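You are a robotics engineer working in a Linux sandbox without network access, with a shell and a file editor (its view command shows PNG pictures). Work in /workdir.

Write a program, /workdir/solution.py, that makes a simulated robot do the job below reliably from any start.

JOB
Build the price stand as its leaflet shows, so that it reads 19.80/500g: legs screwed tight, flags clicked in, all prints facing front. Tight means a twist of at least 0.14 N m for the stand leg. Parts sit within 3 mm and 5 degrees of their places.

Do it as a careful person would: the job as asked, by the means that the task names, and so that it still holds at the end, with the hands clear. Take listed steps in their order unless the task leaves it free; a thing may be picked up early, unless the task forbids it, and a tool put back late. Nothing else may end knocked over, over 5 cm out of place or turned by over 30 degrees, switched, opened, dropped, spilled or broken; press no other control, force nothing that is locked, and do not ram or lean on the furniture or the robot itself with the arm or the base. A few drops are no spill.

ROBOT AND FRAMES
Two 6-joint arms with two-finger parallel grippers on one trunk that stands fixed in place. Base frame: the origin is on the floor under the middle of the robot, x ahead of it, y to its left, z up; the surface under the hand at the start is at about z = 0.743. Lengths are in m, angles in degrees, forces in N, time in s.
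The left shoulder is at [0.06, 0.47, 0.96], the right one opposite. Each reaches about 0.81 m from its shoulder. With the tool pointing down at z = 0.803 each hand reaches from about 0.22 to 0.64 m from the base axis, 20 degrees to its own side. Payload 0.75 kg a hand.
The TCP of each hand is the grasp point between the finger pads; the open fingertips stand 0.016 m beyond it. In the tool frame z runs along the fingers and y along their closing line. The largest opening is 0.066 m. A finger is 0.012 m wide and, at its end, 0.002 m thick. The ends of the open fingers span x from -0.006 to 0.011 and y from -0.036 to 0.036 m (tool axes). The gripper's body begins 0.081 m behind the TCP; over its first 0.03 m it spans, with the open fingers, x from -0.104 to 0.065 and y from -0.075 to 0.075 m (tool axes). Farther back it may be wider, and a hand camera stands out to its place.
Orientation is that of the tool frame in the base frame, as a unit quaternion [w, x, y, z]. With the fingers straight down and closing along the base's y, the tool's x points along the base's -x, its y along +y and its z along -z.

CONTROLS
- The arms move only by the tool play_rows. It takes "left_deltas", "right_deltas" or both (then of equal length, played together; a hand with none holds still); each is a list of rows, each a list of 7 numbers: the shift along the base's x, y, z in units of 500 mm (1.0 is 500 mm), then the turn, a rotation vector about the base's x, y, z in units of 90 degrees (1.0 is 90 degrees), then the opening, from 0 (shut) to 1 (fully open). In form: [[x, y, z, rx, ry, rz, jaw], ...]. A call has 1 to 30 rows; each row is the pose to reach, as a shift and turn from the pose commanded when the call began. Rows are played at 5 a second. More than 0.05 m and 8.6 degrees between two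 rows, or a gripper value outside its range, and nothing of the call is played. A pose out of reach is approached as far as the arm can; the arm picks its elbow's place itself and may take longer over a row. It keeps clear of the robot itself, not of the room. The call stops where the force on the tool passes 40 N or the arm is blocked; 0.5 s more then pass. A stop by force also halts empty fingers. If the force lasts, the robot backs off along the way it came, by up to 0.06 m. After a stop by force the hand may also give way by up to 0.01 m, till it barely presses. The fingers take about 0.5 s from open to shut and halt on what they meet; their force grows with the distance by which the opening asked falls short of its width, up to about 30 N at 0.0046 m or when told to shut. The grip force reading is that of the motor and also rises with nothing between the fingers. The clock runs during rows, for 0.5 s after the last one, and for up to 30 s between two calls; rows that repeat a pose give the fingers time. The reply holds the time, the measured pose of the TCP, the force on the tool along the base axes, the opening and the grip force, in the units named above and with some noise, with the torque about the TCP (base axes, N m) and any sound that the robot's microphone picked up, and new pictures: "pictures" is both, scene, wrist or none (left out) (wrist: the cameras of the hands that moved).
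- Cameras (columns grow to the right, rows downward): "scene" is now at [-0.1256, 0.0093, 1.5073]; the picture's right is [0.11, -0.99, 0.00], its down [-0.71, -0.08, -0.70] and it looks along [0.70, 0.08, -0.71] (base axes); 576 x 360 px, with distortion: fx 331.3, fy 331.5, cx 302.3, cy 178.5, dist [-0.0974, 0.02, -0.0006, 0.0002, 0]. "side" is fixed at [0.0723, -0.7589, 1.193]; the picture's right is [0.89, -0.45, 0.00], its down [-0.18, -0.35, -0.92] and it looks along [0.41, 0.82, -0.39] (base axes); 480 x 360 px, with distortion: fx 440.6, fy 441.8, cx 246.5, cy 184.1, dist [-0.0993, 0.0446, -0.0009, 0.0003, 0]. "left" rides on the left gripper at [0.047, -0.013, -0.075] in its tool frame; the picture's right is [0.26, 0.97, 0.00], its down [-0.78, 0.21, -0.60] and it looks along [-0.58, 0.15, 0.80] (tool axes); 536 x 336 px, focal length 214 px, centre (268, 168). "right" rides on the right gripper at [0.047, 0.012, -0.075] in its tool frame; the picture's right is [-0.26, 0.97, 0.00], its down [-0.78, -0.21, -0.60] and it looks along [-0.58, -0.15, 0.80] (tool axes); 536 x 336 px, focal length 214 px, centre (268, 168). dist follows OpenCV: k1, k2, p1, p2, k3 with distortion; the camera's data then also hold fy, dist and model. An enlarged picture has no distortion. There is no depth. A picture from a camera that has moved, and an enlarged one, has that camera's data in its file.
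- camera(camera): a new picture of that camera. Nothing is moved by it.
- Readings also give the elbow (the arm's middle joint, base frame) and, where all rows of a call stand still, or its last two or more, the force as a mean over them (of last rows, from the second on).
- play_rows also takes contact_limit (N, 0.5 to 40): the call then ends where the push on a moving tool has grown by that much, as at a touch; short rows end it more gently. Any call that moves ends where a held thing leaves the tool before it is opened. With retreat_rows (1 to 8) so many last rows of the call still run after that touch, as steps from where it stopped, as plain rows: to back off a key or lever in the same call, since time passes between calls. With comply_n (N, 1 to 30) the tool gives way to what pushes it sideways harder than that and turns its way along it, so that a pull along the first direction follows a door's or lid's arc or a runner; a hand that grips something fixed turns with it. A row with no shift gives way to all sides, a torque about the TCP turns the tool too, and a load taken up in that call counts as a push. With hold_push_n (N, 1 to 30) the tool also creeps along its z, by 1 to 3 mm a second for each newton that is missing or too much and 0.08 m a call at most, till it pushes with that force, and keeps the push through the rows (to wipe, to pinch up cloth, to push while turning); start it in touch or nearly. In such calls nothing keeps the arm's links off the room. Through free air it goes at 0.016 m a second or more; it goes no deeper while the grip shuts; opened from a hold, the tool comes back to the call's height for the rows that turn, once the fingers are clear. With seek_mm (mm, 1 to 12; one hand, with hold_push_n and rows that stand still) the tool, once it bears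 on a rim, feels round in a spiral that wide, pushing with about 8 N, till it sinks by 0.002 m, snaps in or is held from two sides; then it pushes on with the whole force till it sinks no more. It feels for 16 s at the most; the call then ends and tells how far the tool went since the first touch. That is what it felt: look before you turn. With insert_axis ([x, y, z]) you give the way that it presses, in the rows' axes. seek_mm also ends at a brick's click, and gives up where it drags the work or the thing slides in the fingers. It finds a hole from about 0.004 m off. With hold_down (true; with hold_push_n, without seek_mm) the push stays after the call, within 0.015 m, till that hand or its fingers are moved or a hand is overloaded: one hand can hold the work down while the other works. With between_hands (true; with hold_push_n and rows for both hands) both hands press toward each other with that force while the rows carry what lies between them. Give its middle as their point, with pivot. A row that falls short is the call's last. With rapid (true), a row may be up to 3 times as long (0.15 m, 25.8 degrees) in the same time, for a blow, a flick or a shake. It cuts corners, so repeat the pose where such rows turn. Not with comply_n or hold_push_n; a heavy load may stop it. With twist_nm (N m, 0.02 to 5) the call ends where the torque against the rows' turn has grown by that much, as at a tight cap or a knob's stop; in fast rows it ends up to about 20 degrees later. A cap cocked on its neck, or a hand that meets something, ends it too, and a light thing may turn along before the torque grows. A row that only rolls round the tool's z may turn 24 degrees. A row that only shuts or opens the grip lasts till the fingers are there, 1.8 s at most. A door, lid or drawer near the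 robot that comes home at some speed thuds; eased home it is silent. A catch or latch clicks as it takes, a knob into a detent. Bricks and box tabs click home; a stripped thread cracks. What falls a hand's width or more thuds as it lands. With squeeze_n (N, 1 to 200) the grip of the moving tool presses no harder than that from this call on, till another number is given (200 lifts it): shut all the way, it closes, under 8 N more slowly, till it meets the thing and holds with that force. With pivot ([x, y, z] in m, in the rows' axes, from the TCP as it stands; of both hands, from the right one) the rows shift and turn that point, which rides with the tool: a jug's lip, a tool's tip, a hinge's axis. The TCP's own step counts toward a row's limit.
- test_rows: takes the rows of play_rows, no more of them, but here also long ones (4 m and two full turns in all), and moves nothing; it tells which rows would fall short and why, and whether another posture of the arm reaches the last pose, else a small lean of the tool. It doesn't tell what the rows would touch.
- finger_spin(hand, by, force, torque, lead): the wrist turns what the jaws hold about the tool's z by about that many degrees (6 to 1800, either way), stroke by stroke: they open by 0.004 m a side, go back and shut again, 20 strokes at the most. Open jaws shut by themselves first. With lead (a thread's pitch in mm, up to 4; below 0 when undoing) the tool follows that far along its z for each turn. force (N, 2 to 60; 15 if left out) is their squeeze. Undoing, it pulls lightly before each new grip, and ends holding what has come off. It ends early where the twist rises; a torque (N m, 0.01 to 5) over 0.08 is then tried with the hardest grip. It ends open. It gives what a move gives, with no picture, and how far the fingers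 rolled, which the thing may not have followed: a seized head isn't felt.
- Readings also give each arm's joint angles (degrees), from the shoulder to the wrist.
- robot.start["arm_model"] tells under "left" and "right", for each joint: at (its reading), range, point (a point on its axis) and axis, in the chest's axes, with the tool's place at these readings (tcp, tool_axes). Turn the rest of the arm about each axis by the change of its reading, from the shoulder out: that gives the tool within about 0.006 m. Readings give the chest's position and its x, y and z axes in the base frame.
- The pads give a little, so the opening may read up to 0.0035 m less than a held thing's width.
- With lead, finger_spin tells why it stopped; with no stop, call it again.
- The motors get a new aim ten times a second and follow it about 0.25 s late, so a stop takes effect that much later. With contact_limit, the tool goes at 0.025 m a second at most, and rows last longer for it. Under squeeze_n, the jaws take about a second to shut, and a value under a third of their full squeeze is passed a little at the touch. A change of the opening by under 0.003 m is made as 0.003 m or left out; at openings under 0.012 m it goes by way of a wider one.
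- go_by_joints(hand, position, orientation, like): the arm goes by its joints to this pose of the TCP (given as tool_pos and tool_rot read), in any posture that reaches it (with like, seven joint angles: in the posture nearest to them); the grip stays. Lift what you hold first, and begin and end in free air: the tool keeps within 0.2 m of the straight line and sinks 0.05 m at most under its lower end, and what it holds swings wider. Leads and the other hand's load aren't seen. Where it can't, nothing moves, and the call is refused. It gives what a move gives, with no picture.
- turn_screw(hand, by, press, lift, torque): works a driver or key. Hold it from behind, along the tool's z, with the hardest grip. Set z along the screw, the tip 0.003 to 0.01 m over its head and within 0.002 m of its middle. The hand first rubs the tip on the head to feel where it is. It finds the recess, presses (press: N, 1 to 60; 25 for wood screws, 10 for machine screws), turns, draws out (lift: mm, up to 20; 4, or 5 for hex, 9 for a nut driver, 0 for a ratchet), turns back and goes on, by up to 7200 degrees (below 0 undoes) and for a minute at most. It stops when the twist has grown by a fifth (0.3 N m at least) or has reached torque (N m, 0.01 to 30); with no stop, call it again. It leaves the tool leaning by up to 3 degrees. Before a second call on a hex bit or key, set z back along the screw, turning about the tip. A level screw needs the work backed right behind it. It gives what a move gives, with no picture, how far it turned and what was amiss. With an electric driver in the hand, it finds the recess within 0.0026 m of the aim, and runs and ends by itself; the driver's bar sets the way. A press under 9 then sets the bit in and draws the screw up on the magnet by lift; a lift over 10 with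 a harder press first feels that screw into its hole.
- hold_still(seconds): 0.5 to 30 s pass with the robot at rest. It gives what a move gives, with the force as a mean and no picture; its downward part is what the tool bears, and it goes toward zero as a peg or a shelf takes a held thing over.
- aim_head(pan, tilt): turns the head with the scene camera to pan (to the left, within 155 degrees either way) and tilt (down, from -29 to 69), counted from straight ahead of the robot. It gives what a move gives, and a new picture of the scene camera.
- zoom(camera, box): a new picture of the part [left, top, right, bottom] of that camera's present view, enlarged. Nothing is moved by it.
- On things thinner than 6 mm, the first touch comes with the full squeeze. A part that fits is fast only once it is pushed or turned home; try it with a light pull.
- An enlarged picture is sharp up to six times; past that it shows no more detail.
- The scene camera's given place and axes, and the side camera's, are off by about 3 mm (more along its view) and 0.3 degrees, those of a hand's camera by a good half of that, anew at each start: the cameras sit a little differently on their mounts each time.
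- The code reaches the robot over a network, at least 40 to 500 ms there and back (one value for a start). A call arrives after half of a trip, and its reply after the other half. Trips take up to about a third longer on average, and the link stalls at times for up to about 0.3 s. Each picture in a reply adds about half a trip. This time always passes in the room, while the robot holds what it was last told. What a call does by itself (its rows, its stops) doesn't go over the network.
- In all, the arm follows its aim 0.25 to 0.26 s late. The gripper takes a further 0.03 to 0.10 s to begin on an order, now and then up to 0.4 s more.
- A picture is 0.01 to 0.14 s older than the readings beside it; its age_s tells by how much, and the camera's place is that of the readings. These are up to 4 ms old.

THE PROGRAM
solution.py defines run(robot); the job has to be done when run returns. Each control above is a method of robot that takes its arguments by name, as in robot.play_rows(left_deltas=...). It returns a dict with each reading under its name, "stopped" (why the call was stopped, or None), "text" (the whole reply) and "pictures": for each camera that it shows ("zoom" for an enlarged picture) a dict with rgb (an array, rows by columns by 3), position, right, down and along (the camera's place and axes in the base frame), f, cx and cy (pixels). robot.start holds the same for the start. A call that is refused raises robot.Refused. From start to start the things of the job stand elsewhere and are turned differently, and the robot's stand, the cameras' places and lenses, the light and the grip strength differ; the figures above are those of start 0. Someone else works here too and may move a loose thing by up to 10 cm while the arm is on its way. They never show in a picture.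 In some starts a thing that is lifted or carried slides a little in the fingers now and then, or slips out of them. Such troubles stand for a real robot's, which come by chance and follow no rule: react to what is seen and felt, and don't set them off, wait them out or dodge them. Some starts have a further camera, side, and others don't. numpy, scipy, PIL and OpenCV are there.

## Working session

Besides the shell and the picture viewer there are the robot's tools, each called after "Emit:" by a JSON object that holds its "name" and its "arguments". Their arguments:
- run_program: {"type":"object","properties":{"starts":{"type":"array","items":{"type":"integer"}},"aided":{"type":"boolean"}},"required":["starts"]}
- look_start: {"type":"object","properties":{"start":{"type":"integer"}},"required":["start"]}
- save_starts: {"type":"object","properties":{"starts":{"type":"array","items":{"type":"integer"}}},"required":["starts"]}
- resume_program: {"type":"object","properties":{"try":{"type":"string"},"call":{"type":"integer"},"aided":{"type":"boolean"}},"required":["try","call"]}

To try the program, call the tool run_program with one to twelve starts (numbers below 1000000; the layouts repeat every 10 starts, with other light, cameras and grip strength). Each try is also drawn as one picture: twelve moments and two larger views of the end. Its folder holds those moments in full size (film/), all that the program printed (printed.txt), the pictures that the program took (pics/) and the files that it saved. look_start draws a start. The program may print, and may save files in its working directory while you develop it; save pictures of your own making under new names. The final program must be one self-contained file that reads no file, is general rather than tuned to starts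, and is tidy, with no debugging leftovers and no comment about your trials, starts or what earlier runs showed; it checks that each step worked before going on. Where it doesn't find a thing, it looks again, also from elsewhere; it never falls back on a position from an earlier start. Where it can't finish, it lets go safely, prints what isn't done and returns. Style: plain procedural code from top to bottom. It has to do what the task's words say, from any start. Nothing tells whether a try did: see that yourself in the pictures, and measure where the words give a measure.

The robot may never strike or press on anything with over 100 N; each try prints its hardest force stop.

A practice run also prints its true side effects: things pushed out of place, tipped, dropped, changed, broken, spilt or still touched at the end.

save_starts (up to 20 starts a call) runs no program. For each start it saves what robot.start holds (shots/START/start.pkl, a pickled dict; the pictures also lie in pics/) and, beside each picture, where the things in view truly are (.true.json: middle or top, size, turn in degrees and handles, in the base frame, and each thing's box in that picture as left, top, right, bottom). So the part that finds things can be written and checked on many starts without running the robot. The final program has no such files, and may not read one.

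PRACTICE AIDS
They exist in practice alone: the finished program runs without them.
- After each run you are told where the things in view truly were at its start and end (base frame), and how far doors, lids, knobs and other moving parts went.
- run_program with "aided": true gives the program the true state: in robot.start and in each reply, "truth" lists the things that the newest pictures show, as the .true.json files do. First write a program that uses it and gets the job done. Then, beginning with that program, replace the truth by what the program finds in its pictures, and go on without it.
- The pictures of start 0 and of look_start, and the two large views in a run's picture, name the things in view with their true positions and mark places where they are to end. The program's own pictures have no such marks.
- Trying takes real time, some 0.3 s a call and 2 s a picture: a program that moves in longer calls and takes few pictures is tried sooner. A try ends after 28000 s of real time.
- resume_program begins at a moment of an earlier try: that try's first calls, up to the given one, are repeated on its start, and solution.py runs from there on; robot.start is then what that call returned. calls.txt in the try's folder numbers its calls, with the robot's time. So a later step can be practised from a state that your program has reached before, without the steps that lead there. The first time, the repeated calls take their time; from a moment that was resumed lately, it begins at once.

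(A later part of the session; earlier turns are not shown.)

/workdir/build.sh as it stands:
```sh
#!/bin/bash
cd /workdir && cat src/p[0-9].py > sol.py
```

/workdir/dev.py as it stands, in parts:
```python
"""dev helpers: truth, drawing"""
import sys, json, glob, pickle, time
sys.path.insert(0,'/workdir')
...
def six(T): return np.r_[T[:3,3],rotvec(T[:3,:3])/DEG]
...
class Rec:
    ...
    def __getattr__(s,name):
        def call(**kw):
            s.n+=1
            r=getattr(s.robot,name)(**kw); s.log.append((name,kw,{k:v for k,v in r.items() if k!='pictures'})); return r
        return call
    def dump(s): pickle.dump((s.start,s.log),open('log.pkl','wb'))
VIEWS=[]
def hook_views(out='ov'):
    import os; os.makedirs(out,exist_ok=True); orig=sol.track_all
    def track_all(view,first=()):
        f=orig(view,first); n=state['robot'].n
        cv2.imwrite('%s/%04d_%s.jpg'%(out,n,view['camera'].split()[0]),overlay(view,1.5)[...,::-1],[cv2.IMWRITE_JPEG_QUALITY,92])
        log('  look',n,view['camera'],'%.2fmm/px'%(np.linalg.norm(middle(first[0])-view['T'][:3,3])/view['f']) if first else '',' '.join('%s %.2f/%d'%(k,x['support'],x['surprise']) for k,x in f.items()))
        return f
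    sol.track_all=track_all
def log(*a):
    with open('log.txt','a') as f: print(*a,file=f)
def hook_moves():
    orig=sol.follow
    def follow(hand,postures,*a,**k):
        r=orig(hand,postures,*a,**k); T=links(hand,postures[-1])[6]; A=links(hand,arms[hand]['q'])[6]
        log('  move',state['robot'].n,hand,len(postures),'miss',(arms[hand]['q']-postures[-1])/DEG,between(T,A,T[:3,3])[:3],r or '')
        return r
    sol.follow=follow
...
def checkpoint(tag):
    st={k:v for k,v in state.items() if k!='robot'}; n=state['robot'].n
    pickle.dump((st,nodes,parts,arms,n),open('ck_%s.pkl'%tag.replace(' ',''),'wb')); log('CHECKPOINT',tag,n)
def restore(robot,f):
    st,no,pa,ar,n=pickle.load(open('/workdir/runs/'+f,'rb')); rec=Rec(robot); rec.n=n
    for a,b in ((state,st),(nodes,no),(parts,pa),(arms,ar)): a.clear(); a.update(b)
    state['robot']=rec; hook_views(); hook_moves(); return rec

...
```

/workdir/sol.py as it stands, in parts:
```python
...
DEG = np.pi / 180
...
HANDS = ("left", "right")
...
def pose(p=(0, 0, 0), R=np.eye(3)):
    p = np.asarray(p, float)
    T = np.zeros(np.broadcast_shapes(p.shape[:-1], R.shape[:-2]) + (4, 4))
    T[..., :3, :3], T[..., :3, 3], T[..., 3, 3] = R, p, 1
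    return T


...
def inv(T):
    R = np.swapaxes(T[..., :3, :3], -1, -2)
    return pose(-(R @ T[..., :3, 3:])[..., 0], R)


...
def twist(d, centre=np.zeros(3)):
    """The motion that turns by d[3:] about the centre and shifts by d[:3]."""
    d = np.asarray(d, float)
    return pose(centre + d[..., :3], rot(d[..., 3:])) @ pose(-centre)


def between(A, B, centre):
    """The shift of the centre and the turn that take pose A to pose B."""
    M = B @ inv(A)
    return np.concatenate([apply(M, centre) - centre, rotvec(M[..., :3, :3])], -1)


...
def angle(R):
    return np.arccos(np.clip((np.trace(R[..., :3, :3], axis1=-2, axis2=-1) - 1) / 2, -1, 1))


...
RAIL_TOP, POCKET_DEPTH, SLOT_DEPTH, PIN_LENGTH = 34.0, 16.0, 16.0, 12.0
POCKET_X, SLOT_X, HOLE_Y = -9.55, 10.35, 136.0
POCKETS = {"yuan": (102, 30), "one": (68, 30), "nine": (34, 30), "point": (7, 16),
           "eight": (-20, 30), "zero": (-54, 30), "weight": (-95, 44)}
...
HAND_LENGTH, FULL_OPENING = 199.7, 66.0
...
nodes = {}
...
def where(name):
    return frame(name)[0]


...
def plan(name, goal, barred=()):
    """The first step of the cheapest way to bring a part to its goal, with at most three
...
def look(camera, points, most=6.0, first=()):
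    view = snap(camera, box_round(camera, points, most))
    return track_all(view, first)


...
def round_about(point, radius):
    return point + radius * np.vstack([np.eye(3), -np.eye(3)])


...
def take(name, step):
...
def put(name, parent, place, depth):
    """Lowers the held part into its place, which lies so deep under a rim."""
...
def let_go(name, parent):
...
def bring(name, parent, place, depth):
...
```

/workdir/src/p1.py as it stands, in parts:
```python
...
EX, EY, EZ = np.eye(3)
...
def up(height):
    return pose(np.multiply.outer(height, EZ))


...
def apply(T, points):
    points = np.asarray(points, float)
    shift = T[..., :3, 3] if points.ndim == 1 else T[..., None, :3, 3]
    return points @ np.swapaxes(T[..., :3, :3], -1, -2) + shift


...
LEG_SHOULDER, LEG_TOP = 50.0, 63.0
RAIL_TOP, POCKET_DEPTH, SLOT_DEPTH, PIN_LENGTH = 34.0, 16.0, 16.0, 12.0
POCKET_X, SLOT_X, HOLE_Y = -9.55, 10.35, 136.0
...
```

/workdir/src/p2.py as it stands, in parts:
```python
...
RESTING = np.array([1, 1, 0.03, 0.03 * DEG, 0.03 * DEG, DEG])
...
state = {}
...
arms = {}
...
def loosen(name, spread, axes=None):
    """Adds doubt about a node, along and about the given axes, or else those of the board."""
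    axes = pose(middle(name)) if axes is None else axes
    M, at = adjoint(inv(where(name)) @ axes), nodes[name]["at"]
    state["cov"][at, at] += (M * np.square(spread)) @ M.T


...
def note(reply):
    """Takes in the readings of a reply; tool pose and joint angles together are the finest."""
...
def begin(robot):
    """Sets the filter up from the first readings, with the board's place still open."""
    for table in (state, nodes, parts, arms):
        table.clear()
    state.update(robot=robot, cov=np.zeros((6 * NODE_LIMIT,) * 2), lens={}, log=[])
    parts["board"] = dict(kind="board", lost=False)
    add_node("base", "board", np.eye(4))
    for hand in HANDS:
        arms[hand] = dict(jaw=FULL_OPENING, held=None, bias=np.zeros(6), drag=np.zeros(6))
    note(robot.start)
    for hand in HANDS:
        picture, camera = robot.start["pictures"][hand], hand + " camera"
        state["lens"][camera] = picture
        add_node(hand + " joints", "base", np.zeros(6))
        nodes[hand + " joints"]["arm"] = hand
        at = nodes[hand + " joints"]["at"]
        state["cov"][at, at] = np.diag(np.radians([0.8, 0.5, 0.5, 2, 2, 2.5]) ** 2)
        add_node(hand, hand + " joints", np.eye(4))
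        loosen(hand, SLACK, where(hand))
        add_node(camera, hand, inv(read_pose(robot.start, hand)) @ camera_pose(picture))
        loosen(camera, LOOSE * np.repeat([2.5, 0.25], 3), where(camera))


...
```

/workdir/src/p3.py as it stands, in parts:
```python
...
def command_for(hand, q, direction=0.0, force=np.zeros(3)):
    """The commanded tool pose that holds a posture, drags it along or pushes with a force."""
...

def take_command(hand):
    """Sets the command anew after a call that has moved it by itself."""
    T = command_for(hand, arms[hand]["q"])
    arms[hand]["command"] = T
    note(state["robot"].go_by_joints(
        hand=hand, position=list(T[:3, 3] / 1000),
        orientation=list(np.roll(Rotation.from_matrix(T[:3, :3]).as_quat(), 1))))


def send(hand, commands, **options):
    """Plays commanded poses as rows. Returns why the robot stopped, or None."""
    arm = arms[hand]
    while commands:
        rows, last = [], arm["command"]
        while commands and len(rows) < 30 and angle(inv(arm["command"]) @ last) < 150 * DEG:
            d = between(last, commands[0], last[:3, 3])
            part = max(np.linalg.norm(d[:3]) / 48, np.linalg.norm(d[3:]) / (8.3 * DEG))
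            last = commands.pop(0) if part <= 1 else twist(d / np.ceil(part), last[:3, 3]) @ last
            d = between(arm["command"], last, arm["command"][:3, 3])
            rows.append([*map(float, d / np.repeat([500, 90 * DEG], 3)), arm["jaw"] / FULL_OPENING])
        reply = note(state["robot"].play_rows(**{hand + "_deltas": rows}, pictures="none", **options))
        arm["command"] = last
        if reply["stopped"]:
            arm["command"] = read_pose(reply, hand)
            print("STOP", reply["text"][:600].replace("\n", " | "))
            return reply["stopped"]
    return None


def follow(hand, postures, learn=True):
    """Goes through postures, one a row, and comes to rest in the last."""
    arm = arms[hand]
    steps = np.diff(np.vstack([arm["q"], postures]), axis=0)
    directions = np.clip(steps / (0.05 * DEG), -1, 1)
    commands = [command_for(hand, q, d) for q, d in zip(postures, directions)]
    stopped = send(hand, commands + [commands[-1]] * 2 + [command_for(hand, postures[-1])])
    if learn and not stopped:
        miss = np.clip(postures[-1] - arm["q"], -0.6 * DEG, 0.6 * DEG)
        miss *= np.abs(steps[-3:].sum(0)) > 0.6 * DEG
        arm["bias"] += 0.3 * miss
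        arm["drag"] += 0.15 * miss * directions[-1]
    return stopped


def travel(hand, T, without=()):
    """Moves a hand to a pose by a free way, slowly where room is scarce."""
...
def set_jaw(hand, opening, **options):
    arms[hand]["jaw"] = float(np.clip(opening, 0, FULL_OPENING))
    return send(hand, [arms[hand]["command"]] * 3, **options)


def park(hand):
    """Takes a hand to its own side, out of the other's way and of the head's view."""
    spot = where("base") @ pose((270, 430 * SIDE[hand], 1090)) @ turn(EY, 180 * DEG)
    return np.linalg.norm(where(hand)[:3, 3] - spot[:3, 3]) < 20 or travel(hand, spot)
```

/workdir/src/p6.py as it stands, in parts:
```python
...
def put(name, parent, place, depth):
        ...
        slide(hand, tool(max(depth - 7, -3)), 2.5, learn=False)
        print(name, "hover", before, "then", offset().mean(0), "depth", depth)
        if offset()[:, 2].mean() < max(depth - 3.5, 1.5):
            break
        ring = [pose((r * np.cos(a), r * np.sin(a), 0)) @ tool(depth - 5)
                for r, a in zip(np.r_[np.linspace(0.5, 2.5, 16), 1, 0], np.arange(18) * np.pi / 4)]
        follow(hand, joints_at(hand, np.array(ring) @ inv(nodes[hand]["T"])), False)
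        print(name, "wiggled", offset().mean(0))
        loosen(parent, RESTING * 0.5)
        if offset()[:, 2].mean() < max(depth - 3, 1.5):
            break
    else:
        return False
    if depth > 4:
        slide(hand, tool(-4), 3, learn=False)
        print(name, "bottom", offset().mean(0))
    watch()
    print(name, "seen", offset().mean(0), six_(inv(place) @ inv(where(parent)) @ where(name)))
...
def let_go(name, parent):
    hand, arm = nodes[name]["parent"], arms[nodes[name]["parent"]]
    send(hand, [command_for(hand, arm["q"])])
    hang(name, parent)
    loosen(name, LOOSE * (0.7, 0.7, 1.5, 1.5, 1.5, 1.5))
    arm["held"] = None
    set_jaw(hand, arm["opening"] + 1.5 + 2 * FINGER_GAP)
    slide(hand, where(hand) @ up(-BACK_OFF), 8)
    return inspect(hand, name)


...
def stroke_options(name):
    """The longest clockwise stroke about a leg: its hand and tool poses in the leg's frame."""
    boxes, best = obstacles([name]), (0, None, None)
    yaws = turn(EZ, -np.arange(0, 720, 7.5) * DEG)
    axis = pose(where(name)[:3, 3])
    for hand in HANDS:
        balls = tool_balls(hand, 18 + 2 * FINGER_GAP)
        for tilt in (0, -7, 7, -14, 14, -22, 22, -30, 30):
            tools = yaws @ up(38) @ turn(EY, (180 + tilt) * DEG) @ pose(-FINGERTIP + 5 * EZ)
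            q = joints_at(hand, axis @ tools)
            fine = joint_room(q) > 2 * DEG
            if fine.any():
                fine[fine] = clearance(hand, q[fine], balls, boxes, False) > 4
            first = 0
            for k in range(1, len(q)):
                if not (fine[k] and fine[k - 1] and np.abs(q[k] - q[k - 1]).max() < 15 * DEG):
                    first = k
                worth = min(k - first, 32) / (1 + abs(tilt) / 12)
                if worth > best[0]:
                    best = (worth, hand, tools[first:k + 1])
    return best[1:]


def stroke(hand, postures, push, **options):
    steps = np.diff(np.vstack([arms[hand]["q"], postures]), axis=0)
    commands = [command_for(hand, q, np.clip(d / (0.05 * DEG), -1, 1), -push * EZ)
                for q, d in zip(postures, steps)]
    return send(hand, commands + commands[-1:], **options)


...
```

```bash
cd /workdir
python3 - <<'E'
p='src/p3.py'; s=open(p).read()
a=s.index("def take_command"); b=s.index("def follow(")
s=s[:a]+'''def take_command(hand):
    """Gives a hand a known command where it stands; after a stop the command is not known."""
    robot, arm = state["robot"], arms[hand]
    arm["command"] = T = command_for(hand, arm["q"])
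    try:
        note(robot.go_by_joints(hand=hand, position=list(T[:3, 3] / 1000), orientation=list(
            np.roll(Rotation.from_matrix(T[:3, :3]).as_quat(), 1))))
    except robot.Refused:
        print("REFUSED")


def send(commands, **options):
    """Plays each hand's commanded poses as rows. Returns why the robot stopped, or None."""
    for hand in commands:
        if arms[hand]["command"] is None:
            take_command(hand)
    hands, queue = list(commands), list(np.stack(list(commands.values()), 1))
    while queue:
        rows, first = [], np.array([arms[hand]["command"] for hand in hands])
        last = first
        while queue and len(rows) < 30 and angle(inv(first) @ last).max() < 150 * DEG:
            d = np.array([between(A, B, A[:3, 3]) for A, B in zip(last, queue[0])])
            part = (np.linalg.norm(d.reshape(-1, 2, 3), axis=2) / (48, 8.3 * DEG)).max()
            last = queue.pop(0) if part <= 1 else twist(d / np.ceil(part), last[:, :3, 3]) @ last
            rows.append([np.r_[between(A, B, A[:3, 3]) / np.repeat([500, 90 * DEG], 3),
                               arms[hand]["jaw"] / FULL_OPENING].tolist()
                         for hand, A, B in zip(hands, first, last)])
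        deltas = {hand + "_deltas": list(own) for hand, own in zip(hands, zip(*rows))}
        reply = note(state["robot"].play_rows(**deltas, pictures="none", **options))
        for hand, T in zip(hands, last):
            arms[hand]["command"] = T
        if reply["stopped"]:
            for hand in HANDS:
                arms[hand]["command"] = None
            return reply["stopped"]
    return None


'''+s[b:]
s=s.replace("send(hand, commands + [commands[-1]] * 2 + [command_for(hand, postures[-1])])","send({hand: commands + [commands[-1]] * 2 + [command_for(hand, postures[-1])]})")
s=s.replace('''    return send(hand, [arms[hand]["command"]] * 3, **options)''','''    return send({hand: [command_for(hand, arms[hand]["q"])] * 3}, **options)''')
open(p,'w').write(s)
p='src/p6.py'; s=open(p).read()
s=s.replace("send(hand, commands + commands[-1:], **options)","send({hand: commands + commands[-1:]}, **options)")
s=s.replace('''    send(hand, [command_for(hand, arm["q"])])\n''','''    send({hand: [command_for(hand, arm["q"])]})\n''')
s=s.replace('''        loosen(parent, RESTING * 0.5)\n''','''        if parent != "board":\n            loosen("foot", RESTING * 0.5)\n''')
open(p,'w').write(s)
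p='src/p2.py'; s=open(p).read()
s=s.replace("dict(jaw=FULL_OPENING, held=None, bias","dict(jaw=FULL_OPENING, held=None, command=None, bias")
s=s.replace('''    for hand in HANDS:
        q = np.radians(np.delete''','''    state["reply"] = reply
    for hand in HANDS:
        q = np.radians(np.delete''')
open(p,'w').write(s)
p='dev.py'; s=open(p).read()
s=s.replace("def hook_moves():\n","def hook_moves():\n    sol.print=lambda *a: log('>>',state['robot'].n,*[np.round(x,2) if isinstance(x,(float,tuple)) else x for x in a])\n")
s=s.replace("def call(**kw):\n            s.n+=1\n            r=getattr(s.robot,name)(**kw);","def call(**kw):\n            s.n+=1\n            r=getattr(s.robot,name)(**kw)\n            if r.get('stopped'): log('   STOP',s.n,r['stopped'])\n            for k in r:\n                if 'sound' in k or 'hear' in k or 'micro' in k: log('   SOUND',s.n,k,r[k])\n           ")
open(p,'w').write(s)
E
sed -n '/^class Rec/,/def dump/p' dev.py; ./py - <<'E'
import pickle
ks=set()
for s in (2,3,7):
  st,lg=pickle.load(open('runs/012_start%d/log.pkl'%s,'rb'))
  for n,kw,r in lg: ks|=set(r)
print(ks)
E
```

```text
class Rec:
    """records all calls"""
    def __init__(s,robot): s.robot=robot; s.start=robot.start; s.Refused=robot.Refused; s.log=[]; s.n=0
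    def __getattr__(s,name):
        def call(**kw):
            s.n+=1
            r=getattr(s.robot,name)(**kw)
            if r.get('stopped'): log('   STOP',s.n,r['stopped'])
            for k in r:
                if 'sound' in k or 'hear' in k or 'micro' in k: log('   SOUND',s.n,k,r[k])
            s.log.append((name,kw,{k:v for k,v in r.items() if k!='pictures'})); return r
        return call
    def dump(s): pickle.dump((s.start,s.log),open('log.pkl','wb'))
{'3.77 times; it has an f, cx and cy of its own', 'right_mean force', 'left_joint angles', 'right_grasp_force', 'left hand out of reach, approached as far as the arm can', '1.79 times; it has an f, cx and cy of its own', '3.90 times; it has an f, cx and cy of its own', 'left_mean force', 'stopped in row 5 (left hand)', '2.11 times; it has an f, cx and cy of its own', '3.87 times; it has an f, cx and cy of its own', '4.94 times; it has an f, cx and cy of its own', '1.99 times; it has an f, cx and cy of its own', 'right_gripper_width', '2.15 times; it has an f, cx and cy of its own', '4.93 times; it has an f, cx and cy of its own', 'left_tool_rot', 'the left wrist leant on something, up to 8 N', 'chest position', '2.22 times; it has an f, cx and cy of its own', '1.56 times; it has an f, cx and cy of its own', 'stopped in row 8 (left hand)', '2.23 times; it has an f, cx and cy of its own', '5.06 times; it has an f, cx and cy of its own', '2.45 times; it has an f, cx and cy of its own', '1.45 times; it has an f, cx and cy of its own', 'stopped in row 1 (right hand)', '1.00 times; it has an f, cx and cy of its own', '1.80 times; it has an f, cx and cy of its own', '1.43 times; it has an f, cx and cy of its own', '1.76 times; it has an f, cx and cy of its own', '1.72 times; it has an f, cx and cy of its own', '1.75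 times; it has an f, cx and cy of its own', '1.51 times; it has an f, cx and cy of its own', '5.14 times; it has an f, cx and cy of its own', '2.34 times; it has an f, cx and cy of its own', '2.02 times; it has an f, cx and cy of its own', 'stopped', '1.71 times; it has an f, cx and cy of its own', '2.75 times; it has an f, cx and cy of its own', '1.94 times; it has an f, cx and cy of its own', '2.43 times; it has an f, cx and cy of its own', '1.78 times; it has an f, cx and cy of its own', '2.19 times; it has an f, cx and cy of its own', '1.77 times; it has an f, cx and cy of its own', '1.96 times; it has an f, cx and cy of its own', '4.92 times; it has an f, cx and cy of its own', '2.33 times; it has an f, cx and cy of its own', 'clock', 'right_tool_pos', '4.66 times; it has an f, cx and cy of its own', '4.69 times; it has an f, cx and cy of its own', '4.99 times; it has an f, cx and cy of its own', '2.58 times; it has an f, cx and cy of its own', "right joints allow a turn about the tool's z of", 'left_wrist_force', '3.86 times; it has an f, cx and cy of its own', '4.40 times; it has an f, cx and cy of its own', '2.14 times; it has an f, cx and cy of its own', '2.72 times; it has an f, cx and cy of its own', '3.93 times; it has an f, cx and cy of its own', '1.70 times; it has an f, cx and cy of its own', '1.84 times; it has an f, cx and cy of its own', 'the left wrist leant on something, up to 7 N', '1.69 times; it has an f, cx and cy of its own', '4.35 times; it has an f, cx and cy of its own', 'left_moment', 'chest axes', '3.96 times; it has an f, cx and cy of its own', '4.19 times; it has an f, cx and cy of its own', '4.01 times; it has an f, cx and cy of its own', '2.05 times; it has an f, cx and cy of its own', '2.25 times; it has an f, cx and cy of its own', 'stopped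 in row 3 (left hand)', 'left_gripper_width', '4.82 times; it has an f, cx and cy of its own', '2.49 times; it has an f, cx and cy of its own', '1.85 times; it has an f, cx and cy of its own', 'stopped in row 12 (right hand)', 'stopped in row 3 (right hand)', '1.89 times; it has an f, cx and cy of its own', 'left_tool_pos', '4.85 times; it has an f, cx and cy of its own', 'right_moment', '2.41 times; it has an f, cx and cy of its own', '1.92 times; it has an f, cx and cy of its own', 'left_elbow', '1.44 times; it has an f, cx and cy of its own', 'right_tool_rot', '1.82 times; it has an f, cx and cy of its own', '1.91 times; it has an f, cx and cy of its own', '2.37 times; it has an f, cx and cy of its own', '4.18 times; it has an f, cx and cy of its own', '3.89 times; it has an f, cx and cy of its own', '4.74 times; it has an f, cx and cy of its own', '1.86 times; it has an f, cx and cy of its own', '1.88 times; it has an f, cx and cy of its own', '2.01 times; it has an f, cx and cy of its own', 'right_wrist_force', '1.58 times; it has an f, cx and cy of its own', '2.62 times; it has an f, cx and cy of its own', '1.87 times; it has an f, cx and cy of its own', '2.29 times; it has an f, cx and cy of its own', 'text', 'right_joint angles', 'head pan, tilt', '2.17 times; it has an f, cx and cy of its own', '2.80 times; it has an f, cx and cy of its own', '3.94 times; it has an f, cx and cy of its own', '2.00 times; it has an f, cx and cy of its own', '4.98 times; it has an f, cx and cy of its own', '3.91 times; it has an f, cx and cy of its own', '4.81 times; it has an f, cx and cy of its own', '2.04 times; it has an f, cx and cy of its own', '2.71 times; it has an f, cx and cy of its own', "left joints allow a turn about the tool's z of", '1.67 times; it has an f, cx and cy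 of its own', 'left_grasp_force', 'right_elbow', '2.51 times; it has an f, cx and cy of its own'}
```

```bash
cd /workdir && python3 - <<'E'
p='dev.py'; s=open(p).read()
a=s.index("            if r.get('stopped')"); b=s.index("            s.log.append")
s=s[:a]+'''            for l in r.get('text','').split('\\n'):
                if l and not re.match(r'(left_|right_|clock|chest|head pan|(left|right) joints allow)',l) and name not in('zoom','camera','aim_head'): log('   TEXT',s.n,l[:200])
'''+s[b:]
s=s.replace("import sys, json","import re, sys, json")
s=s.replace("    state['robot']=rec; hook_views()","    for h in HANDS: arms[h]['command']=None\n    state['robot']=rec; hook_views()")
s=s.replace("if k!='robot'}","if k not in('robot','reply')}")
open(p,'w').write(s)
E
cat > solution.py <<'E'
import sys; sys.path.insert(0,'/workdir')
from dev import *
def run(robot):
    rec=restore(robot,'012_start3/ck_legL.pkl')
    for h in HANDS: arms[h]['bias'][:]=0; arms[h]['drag'][:]=0
    try:
        ok=bring('rail','foot',pose((0,0,62)),13); log('rail',ok,six(nodes['rail']['T'])); checkpoint('rail')
        if not ok: return
        for name in ('point','weight','one'):
            ok=bring(name,'rail',pose((POCKET_X,POCKETS[name][0],RAIL_TOP-16+28)),16); log(name,ok,six(nodes[name]['T'])); checkpoint(name)
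            if not ok: return
        log('card',bring('card','rail',pose((SLOT_X,0,RAIL_TOP-16)),16),six(nodes['card']['T'])); checkpoint('card')
    finally: rec.dump()
E
./build.sh
```

```text
(no output)
```

Emit:
{"name": "resume_program", "arguments": {"try": "012_start3", "call": 239}}

```text
start 3: the program ran to its end; ended at 686 s after 147 calls; force stops 0; side effects: none; picture: runs/013_start3/film.png
truly, at the start (base frame, m): tile rail middle [0.535, -0.01, 0.768], turned -90.0 degrees; yuan tile middle [0.529, -0.32, 0.764], turned 161.0 degrees; number one tile middle [0.36, 0.278, 0.771], turned -127.0 degrees; number nine tile middle [0.303, -0.171, 0.779], turned 91.0 degrees; point tile middle [0.571, -0.235, 0.78], turned -90.0 degrees; number eight tile middle [0.251, 0.133, 0.745], turned 91.0 degrees; number zero tile middle [0.657, -0.208, 0.748], turned -79.0 degrees; weight tile middle [0.455, 0.215, 0.78], turned -90.0 degrees; red name card middle [0.595, -0.01, 0.814], turned -90.0 degrees; stand leg middle [0.355, 0.145, 0.782], turned -90.0 degrees; stand leg middle [0.355, -0.165, 0.782], turned -90.0 degrees; orange star flag middle [0.33, 0.05, 0.832], turned -90.0 degrees; green round flag middle [0.33, -0.07, 0.831], turned -90.0 degrees; number three tile middle [0.397, 0.215, 0.78], turned -90.0 degrees; stand foot middle [0.43, -0.01, 0.763], turned -90.0 degrees; number five tile middle [0.339, -0.235, 0.78], turned -90.0 degrees
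truly, at the end (base frame, m): tile rail middle [0.428, -0.01, 0.83], turned -90.0 degrees; yuan tile middle [0.529, -0.32, 0.764], turned 161.0 degrees; number one tile middle [0.419, 0.058, 0.861], turned -90.0 degrees; number nine tile middle [0.303, -0.171, 0.779], turned 91.0 degrees; point tile middle [0.419, -0.003, 0.861], turned -90.0 degrees; number eight tile middle [0.251, 0.133, 0.745], turned 91.0 degrees; number zero tile middle [0.657, -0.208, 0.748], turned -79.0 degrees; weight tile middle [0.419, -0.105, 0.861], turned -90.0 degrees; red name card middle [0.439, -0.01, 0.895], turned -90.0 degrees; stand leg middle [0.428, 0.07, 0.795], turned -67.0 degrees; stand leg middle [0.429, -0.09, 0.795], turned 142.0 degrees; orange star flag middle [0.33, 0.05, 0.832], turned -90.0 degrees; green round flag middle [0.33, -0.07, 0.831], turned -90.0 degrees; stand foot middle [0.429, -0.01, 0.763], turned -90.0 degrees; parts board middle [0.455, -0.01, 0.756], turned -90.0 degrees; number five tile middle [0.339, -0.235, 0.78], turned -90.0 degrees
```

```bash
cd /workdir && grep -v "^  look\|^  move" runs/013_start3/log.txt | cut -c1-200
```

```text
>> 252 rail width 40.3
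>> 262 rail hover [ 0.51 -1.59 16.48] then [ 0.79 -0.7   8.04] depth 13
>> 263 rail bottom [ 0.99 -0.1  -1.14]
>> 265 rail seen [-0.54 -0.34 -1.61] [-0.54 -0.34 -1.61  0.18  1.85 -0.5 ]
rail True [ 0.43 -0.01 61.61  0.14 -0.03 -0.02]
CHECKPOINT rail 270
>> 280 point width 8.9
>> 290 point hover [-1.46 -0.17 18.39] then [ 1.38  1.5  13.49] depth 16
>> 291 point wiggled [ 0.42 -0.78  9.27]
>> 292 point bottom [1.63 0.34 1.09]
>> 294 point seen [1.86 0.53 1.3 ] [ 1.7   0.42  1.3   0.23 -0.33 -0.31]
point True [-8.14  7.5  48.64 -0.09 -1.47  0.15]
CHECKPOINT point 299
>> 310 weight width 8.9
>> 320 weight hover [-2.7   0.63 17.98] then [0.87 0.03 9.86] depth 16
>> 321 weight bottom [ 1.9  -2.15  3.48]
>> 323 weight seen [ 1.64 -1.48  3.29] [ 1.66 -1.21  3.29 -0.55  0.05  0.28]
weight True [ -9.15 -95.78  48.68  -0.21   0.18  -0.  ]
CHECKPOINT weight 328
>> 338 one width 8.9
>> 348 one hover [-0.26  0.07 17.59] then [0.27 0.34 9.62] depth 16
>> 349 one bottom [ 1.46 -0.98  3.67]
>> 351 one seen [ 1.03 -0.82  3.07] [ 0.91 -0.6   3.07 -0.43 -0.24  0.08]
one True [-9.72 67.85 48.56 -0.04  0.92 -0.11]
CHECKPOINT one 356
>> 367 card width 4.8
>> 377 card hover [-2.3  -0.02 18.74] then [ 0.71  1.95 12.51] depth 16
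>> 378 card wiggled [ 1.83 -0.65 11.8 ]
>> 379 card bottom [ 1.5  -0.66 -2.18]
>> 381 card seen [ 1.49 -0.51 -1.57] [ 1.49 -0.51 -1.57 -0.07 -0.2  -0.15]
card True [12.36 -0.89 19.28 -0.29 -0.66 -0.29]
CHECKPOINT card 386
```

View /workdir/runs/013_start3/film.png

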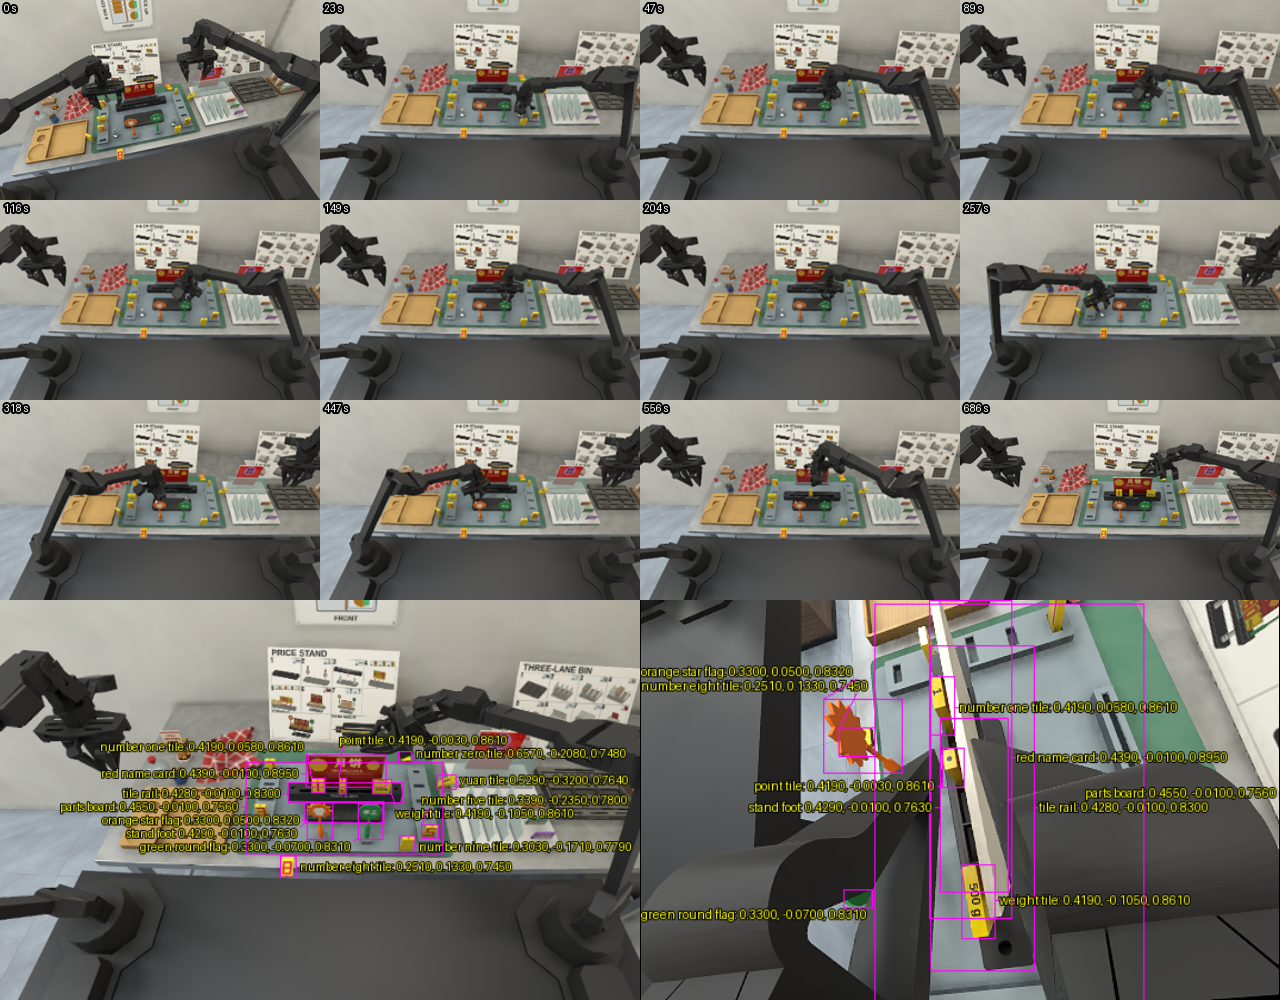

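```bash
cd /workdir && sed -i 's/34.0, 16.0, 16.0, 12.0/34.0, 14.2, 14.2, 12.0/' src/p1.py
cat > solution.py <<'E'
import sys; sys.path.insert(0,'/workdir')
from dev import *
def run(robot):
    rec=restore(robot,'013_start3/ck_card.pkl')
    try:
        for name,y in (('star',136),):
            place=pose((0,y,34))
            step=plan(name,where('rail')@place); log(step['hand'],step['final'],step['cost'],six(step['tool']))
            log('take',take(name,step)); hand=step['hand']
            log('put',put(name,'rail',place@up(5),7)); checkpoint('in')
            q=arms[hand]['q'].copy()
            for F in (3,6,9,12,16,20,25,30):
                send({hand:[command_for(hand,q,0,-F*EZ)]*4})
                for cam in ('scene',hand+' camera'): look(cam,round_about(apply(where('rail'),(0,y*0.5,30)),130 if cam=='scene' else 40),5,[name])
                log('F',F,state['reply'][hand+'_wrist_force'],six(inv(where('rail'))@where(name)),six(nodes['rail']['T']),six(where('foot')),where(hand)[:3,3])
                if abs(six(where('rail'))[3])>4: break
            let_go(name,'rail'); log(six(nodes[name]['T']))
    finally: rec.dump()
E
./build.sh
```

```text
(no output)
```

Emit:
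{"name": "resume_program", "arguments": {"try": "013_start3", "call": 386}}

```text
start 3: the program ran to its end; ended at 751 s after 55 calls; force stops 0; side effects: none; picture: runs/014_start3/film.png
truly, at the start (base frame, m): tile rail middle [0.535, -0.01, 0.768], turned -90.0 degrees; yuan tile middle [0.529, -0.32, 0.764], turned 161.0 degrees; number one tile middle [0.36, 0.278, 0.771], turned -127.0 degrees; number nine tile middle [0.303, -0.171, 0.779], turned 91.0 degrees; point tile middle [0.571, -0.235, 0.78], turned -90.0 degrees; number eight tile middle [0.251, 0.133, 0.745], turned 91.0 degrees; number zero tile middle [0.657, -0.208, 0.748], turned -79.0 degrees; weight tile middle [0.455, 0.215, 0.78], turned -90.0 degrees; red name card middle [0.595, -0.01, 0.814], turned -90.0 degrees; stand leg middle [0.355, 0.145, 0.782], turned -90.0 degrees; stand leg middle [0.355, -0.165, 0.782], turned -90.0 degrees; orange star flag middle [0.33, 0.05, 0.832], turned -90.0 degrees; green round flag middle [0.33, -0.07, 0.831], turned -90.0 degrees; number three tile middle [0.397, 0.215, 0.78], turned -90.0 degrees; stand foot middle [0.43, -0.01, 0.763], turned -90.0 degrees; number five tile middle [0.339, -0.235, 0.78], turned -90.0 degrees
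truly, at the end (base frame, m): tile rail middle [0.429, -0.01, 0.83], turned -90.0 degrees; yuan tile middle [0.529, -0.32, 0.764], turned 161.0 degrees; number one tile middle [0.419, 0.058, 0.861], turned -90.0 degrees; number nine tile middle [0.303, -0.171, 0.779], turned 91.0 degrees; point tile middle [0.42, -0.003, 0.861], turned -90.0 degrees; number eight tile middle [0.251, 0.133, 0.745], turned 91.0 degrees; number zero tile middle [0.657, -0.208, 0.748], turned -79.0 degrees; weight tile middle [0.42, -0.105, 0.861], turned -90.0 degrees; red name card middle [0.44, -0.01, 0.895], turned -90.0 degrees; stand leg middle [0.428, 0.07, 0.795], turned -67.0 degrees; stand leg middle [0.429, -0.09, 0.795], turned 142.0 degrees; orange star flag middle [0.428, 0.126, 0.914], turned -92.0 degrees; green round flag middle [0.33, -0.07, 0.831], turned -90.0 degrees; number three tile middle [0.397, 0.215, 0.78], turned -90.0 degrees; number seven tile middle [0.571, 0.215, 0.78], turned -90.0 degrees; stand foot middle [0.429, -0.01, 0.763], turned -90.0 degrees
```

```bash
cd /workdir && grep -v "^  look\|^  move" runs/014_start3/log.txt | cut -c1-220; ls runs/014_start3/ov | tr '\n' ' '
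```

```text
left True 8.07074024978997e-05 [-124.87   57.81  145.33 -127.02 -127.29   -0.02]
>> 399 star width 3.0
take True
>> 409 star hover [ 0.97 -0.45  8.89] then [ 0.63 -0.03 -1.73] depth 7
>> 410 star bottom [ 0.69 -0.24 -3.5 ]
>> 412 star seen [ 0.3   0.16 -3.29] [ 0.3   0.16 -3.29 -0.    0.01 -0.02]
put True
CHECKPOINT in 412
F 3 [-9.0, 8.1, -3.3] [ -0.46 136.42  35.85   0.09   0.16   0.1 ] [ 1.19  0.27 61.12  0.28 -0.43  0.18] [-26.31   0.06   0.74  -0.17  -0.32   0.13] [-27.83 134.62 225.69]
F 6 [1.1, -1.2, 4.1] [ -0.4  136.67  36.69   0.29   0.36   0.14] [ 1.3  -0.24 60.74  0.05 -0.59  0.2 ] [-26.25   0.06   0.73  -0.16  -0.36   0.13] [-27.85 134.54 225.62]
F 9 [0.3, -0.8, 7.8] [  0.11 136.77  36.22   0.36   0.34   0.18] [ 1.4  -0.18 60.88 -0.01 -0.6   0.2 ] [-26.2    0.06   0.74  -0.16  -0.41   0.13] [-27.47 134.73 225.13]
F 12 [5.0, -5.3, 12.0] [  0.53 137.27  37.27   1.33   0.48  -0.28] [ 1.98 -0.61 61.13 -0.85 -0.7   0.66] [-26.2    0.07   0.77  -0.16  -0.44   0.13] [-27.64 135.06 224.41]
F 16 [3.9, -3.7, 12.7] [  0.13 136.37  35.47   2.13   0.56  -0.91] [ 3.19  0.76 62.87 -1.49 -0.57  1.27] [-26.17   0.08   0.78  -0.17  -0.46   0.12] [-27.78 135.53 222.89]
F 20 [-4.2, 3.5, 13.1] [  1.38 135.59  34.28   2.68   0.35  -2.67] [ 6.65  1.61 64.13 -2.8  -0.21  3.21] [-26.16   0.09   0.78  -0.17  -0.46   0.12] [-27.16 137.76 219.9 ]
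F 25 [3.4, -1.1, 19.8] [  2.77 137.38  33.95   2.92   0.31  -2.01] [ 6.21  1.29 64.56 -3.19 -0.14  2.88] [-26.15   0.09   0.79  -0.17  -0.47   0.12] [-25.39 139.82 218.89]
F 30 [0.0, 2.6, 23.9] [  2.95 135.45  32.68   1.4    1.46  -3.35] [ 9.12  2.49 65.35 -3.89 -0.26  4.08] [-26.14   0.1    0.79  -0.17  -0.47   0.12] [-24.15 143.54 217.21]
[  3.4  137.66  33.33   3.5    0.85   0.09]
0391_scene.jpg 0392_left.jpg 0394_scene.jpg 0395_left.jpg 0397_scene.jpg 0398_left.jpg 0401_scene.jpg 0402_left.jpg 0404_scene.jpg 0405_left.jpg 0407_scene.jpg 0408_left.jpg 0411_scene.jpg 0412_left.jpg 0414_scene.jpg 0415_left.jpg 0417_scene.jpg 0418_left.jpg 0420_scene.jpg 0421_left.jpg 0423_scene.jpg 0424_left.jpg 0426_scene.jpg 0427_left.jpg 0429_scene.jpg 0430_left.jpg 0432_scene.jpg 0433_left.jpg 0435_scene.jpg 0436_left.jpg 0440_scene.jpg 0441_left.jpg 
```

```bash
cd /workdir && sed -i 's/^    park(OTHER\[hand\])\n    arm/XX/' src/p6.py && python3 - <<'E'
p='src/p3.py'; s=open(p).read()
s=s.replace("    return np.linalg.norm(where(hand)[:3, 3] - spot[:3, 3]) < 20 or travel(hand, spot)","    there = np.linalg.norm(where(hand)[:3, 3] - spot[:3, 3]) < 20\n    return there or bool(arms[hand][\"held\"]) or travel(hand, spot)")
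open(p,'w').write(s)
E
cat > solution.py <<'E'
import sys; sys.path.insert(0,'/workdir')
from dev import *
def run(robot):
    rec=restore(robot,'014_start3/ck_in.pkl')
    try:
        name,y='round',-136
        place=pose((0,y,34))
        step=plan(name,where('rail')@place); log(step['hand'],step['final'],step['cost'],six(step['tool']))
        log('take',take(name,step)); hand=step['hand']
        log('put',put(name,'rail',place@up(5),7)); checkpoint('in')
        q={h:arms[h]['q'].copy() for h in HANDS}
        for F in (6,10,14,18,22,26,30,34):
            send({h:[command_for(h,q[h],0,-F*EZ)]*4 for h in HANDS})
            for h,name,y in (('left','star',136),('right','round',-136)):
                look(h+' camera',round_about(apply(where('rail'),(0,y,30)),40),5,[name])
                log('F',F,state['reply'][h+'_wrist_force'],six(inv(where('rail'))@where(name)),six(nodes['rail']['T']),where(h)[:3,3])
        send({h:[command_for(h,q[h])]*4 for h in HANDS})
        for name in ('star','round'): let_go(name,'rail'); log(six(nodes[name]['T']))
    finally: rec.dump()
E
./build.sh
```

```text
(no output)
```

Emit:
{"name": "resume_program", "arguments": {"try": "014_start3", "call": 412}}

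```text
start 3: the program ran to its end; ended at 804 s after 65 calls; force stops 0; side effects: none; picture: runs/015_start3/film.png
truly, at the start (base frame, m): tile rail middle [0.535, -0.01, 0.768], turned -90.0 degrees; yuan tile middle [0.529, -0.32, 0.764], turned 161.0 degrees; number one tile middle [0.36, 0.278, 0.771], turned -127.0 degrees; number nine tile middle [0.303, -0.171, 0.779], turned 91.0 degrees; point tile middle [0.571, -0.235, 0.78], turned -90.0 degrees; number eight tile middle [0.251, 0.133, 0.745], turned 91.0 degrees; number zero tile middle [0.657, -0.208, 0.748], turned -79.0 degrees; weight tile middle [0.455, 0.215, 0.78], turned -90.0 degrees; red name card middle [0.595, -0.01, 0.814], turned -90.0 degrees; stand leg middle [0.355, 0.145, 0.782], turned -90.0 degrees; stand leg middle [0.355, -0.165, 0.782], turned -90.0 degrees; orange star flag middle [0.33, 0.05, 0.832], turned -90.0 degrees; green round flag middle [0.33, -0.07, 0.831], turned -90.0 degrees; number three tile middle [0.397, 0.215, 0.78], turned -90.0 degrees; stand foot middle [0.43, -0.01, 0.763], turned -90.0 degrees; number five tile middle [0.339, -0.235, 0.78], turned -90.0 degrees
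truly, at the end (base frame, m): tile rail middle [0.428, -0.01, 0.83], turned -90.0 degrees; yuan tile middle [0.529, -0.32, 0.764], turned 161.0 degrees; number one tile middle [0.419, 0.058, 0.861], turned -90.0 degrees; number nine tile middle [0.303, -0.171, 0.779], turned 91.0 degrees; point tile middle [0.419, -0.003, 0.861], turned -90.0 degrees; number eight tile middle [0.251, 0.133, 0.745], turned 91.0 degrees; number zero tile middle [0.657, -0.208, 0.748], turned -79.0 degrees; weight tile middle [0.419, -0.105, 0.861], turned -90.0 degrees; red name card middle [0.439, -0.01, 0.895], turned -90.0 degrees; stand leg middle [0.428, 0.07, 0.795], turned -67.0 degrees; stand leg middle [0.428, -0.09, 0.795], turned 142.0 degrees; orange star flag middle [0.428, 0.126, 0.913], turned -90.0 degrees; green round flag middle [0.429, -0.146, 0.911], turned -92.0 degrees; number three tile middle [0.397, 0.215, 0.78], turned -90.0 degrees; number five tile middle [0.339, -0.235, 0.78], turned -90.0 degrees; number seven tile middle [0.571, 0.215, 0.78], turned -90.0 degrees
```

```bash
cd /workdir && grep -v "^  look\|^  move" runs/015_start3/log.txt | cut -c1-220
```

```text
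right True 0.0002967753006626596 [-124.01  -62.31  144.07 -126.17 -127.68    0.55]
>> 423 round width 3.0
take True
>> 433 round hover [ 1.22 -1.45  9.94] then [ 4.41 -0.6   7.44] depth 7
>> 434 round wiggled [ 2.77 -0.31  7.4 ]
>> 438 round hover [ 1.21 -1.16  8.07] then [0.88 0.02 1.03] depth 7
>> 439 round bottom [ 1.47 -0.09 -3.3 ]
>> 441 round seen [ 1.01 -0.21 -3.09] [ 0.97 -0.23 -3.09  0.09 -0.19 -0.02]
put True
CHECKPOINT in 441
F 6 [3.4, -2.9, 3.6] [ -0.1  136.68  37.12   0.06   0.01   0.07] [ 0.44 -0.29 61.43  0.13 -0.51  0.01] [-27.79 134.61 226.99]
F 6 [1.0, 1.1, 3.2] [  -0.02 -135.37   36.08    0.18    0.01   -0.05] [ 0.4  -0.25 61.51  0.08 -0.5  -0.03] [ -27.69 -139.55  227.04]
F 10 [3.6, -4.1, 8.1] [ -1.03 136.78  36.01   0.12   0.21  -0.  ] [ 0.38 -0.24 61.52  0.08 -0.51 -0.03] [-28.37 134.54 225.87]
F 10 [-0.3, 0.4, 7.2] [  -0.5  -135.32   35.98    0.27    0.21   -0.17] [ 0.36 -0.22 61.56  0.05 -0.5  -0.05] [ -27.69 -139.73  226.95]
F 14 [-6.8, 6.4, 5.0] [ -1.72 137.38  36.03   0.36   0.3   -0.09] [ 0.35 -0.2  61.57  0.05 -0.51 -0.04] [-28.92 134.57 225.87]
F 14 [3.9, 4.5, 14.7] [  -1.02 -135.25   35.83    0.33    0.34   -0.24] [ 0.34 -0.19 61.59  0.03 -0.51 -0.05] [ -27.86 -139.82  226.79]
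   TEXT 452 heard: snap
F 18 [8.0, -8.4, 18.7] [  0.1  137.48  36.1    0.5   -0.02  -0.65] [ 1.23 -0.02 61.63 -0.06 -0.54  0.47] [-28.22 134.73 225.77]
F 18 [5.1, 3.1, 16.3] [  -1.4  -135.8    34.41    0.43    0.31   -0.51] [ 0.12  0.   61.61 -0.   -0.32  0.04] [ -27.71 -140.28  225.51]
F 22 [6.1, -5.9, 21.5] [ -0.38 137.62  36.06   0.47  -0.29  -0.14] [ 0.11 -0.03 61.61 -0.06 -0.34  0.04] [-28.78 134.95 225.72]
F 22 [0.9, -0.2, 17.3] [  -2.76 -135.21   34.43    0.61    0.91   -0.61] [ 0.21 -0.13 61.43 -0.   -0.56 -0.  ] [ -28.39 -140.24  225.31]
   TEXT 458 heard: snap
F 26 [-1.3, 0.6, 20.5] [ -1.3  138.49  35.     0.82   0.02  -0.22] [ 0.19 -0.11 61.44 -0.04 -0.57  0.01] [-29.42 134.91 224.49]
F 26 [8.8, 6.6, 28.5] [  -2.56 -134.31   34.73    0.83    1.06   -0.76] [ 0.22 -0.16 61.24  0.01 -0.64 -0.02] [ -28.08 -139.92  225.36]
F 30 [0.3, -1.5, 28.2] [ -1.65 138.67  35.03   0.98   0.05  -0.21] [ 0.18 -0.14 61.25 -0.01 -0.65 -0.  ] [-29.84 134.64 224.4 ]
F 30 [-1.7, -3.2, 26.1] [  -3.99 -134.13   34.88    0.9     1.58   -0.83] [ 0.22 -0.18 61.1   0.03 -0.76 -0.03] [ -28.67 -139.98  225.28]
F 34 [2.9, -3.5, 33.6] [ -1.35 138.77  35.08   1.02   0.06  -0.22] [ 0.2  -0.16 61.14  0.03 -0.77 -0.01] [-29.75 134.53 224.41]
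F 34 [-4.1, -5.0, 27.6] [  -4.32 -133.95   35.      0.97    1.9    -0.81] [ 0.23 -0.2  61.    0.06 -0.83 -0.03] [ -28.47 -140.03  225.24]
[ -0.28 136.17  34.74  -0.2    0.4   -0.46]
[   0.27 -136.48   34.38    0.1     0.78   -1.35]
```

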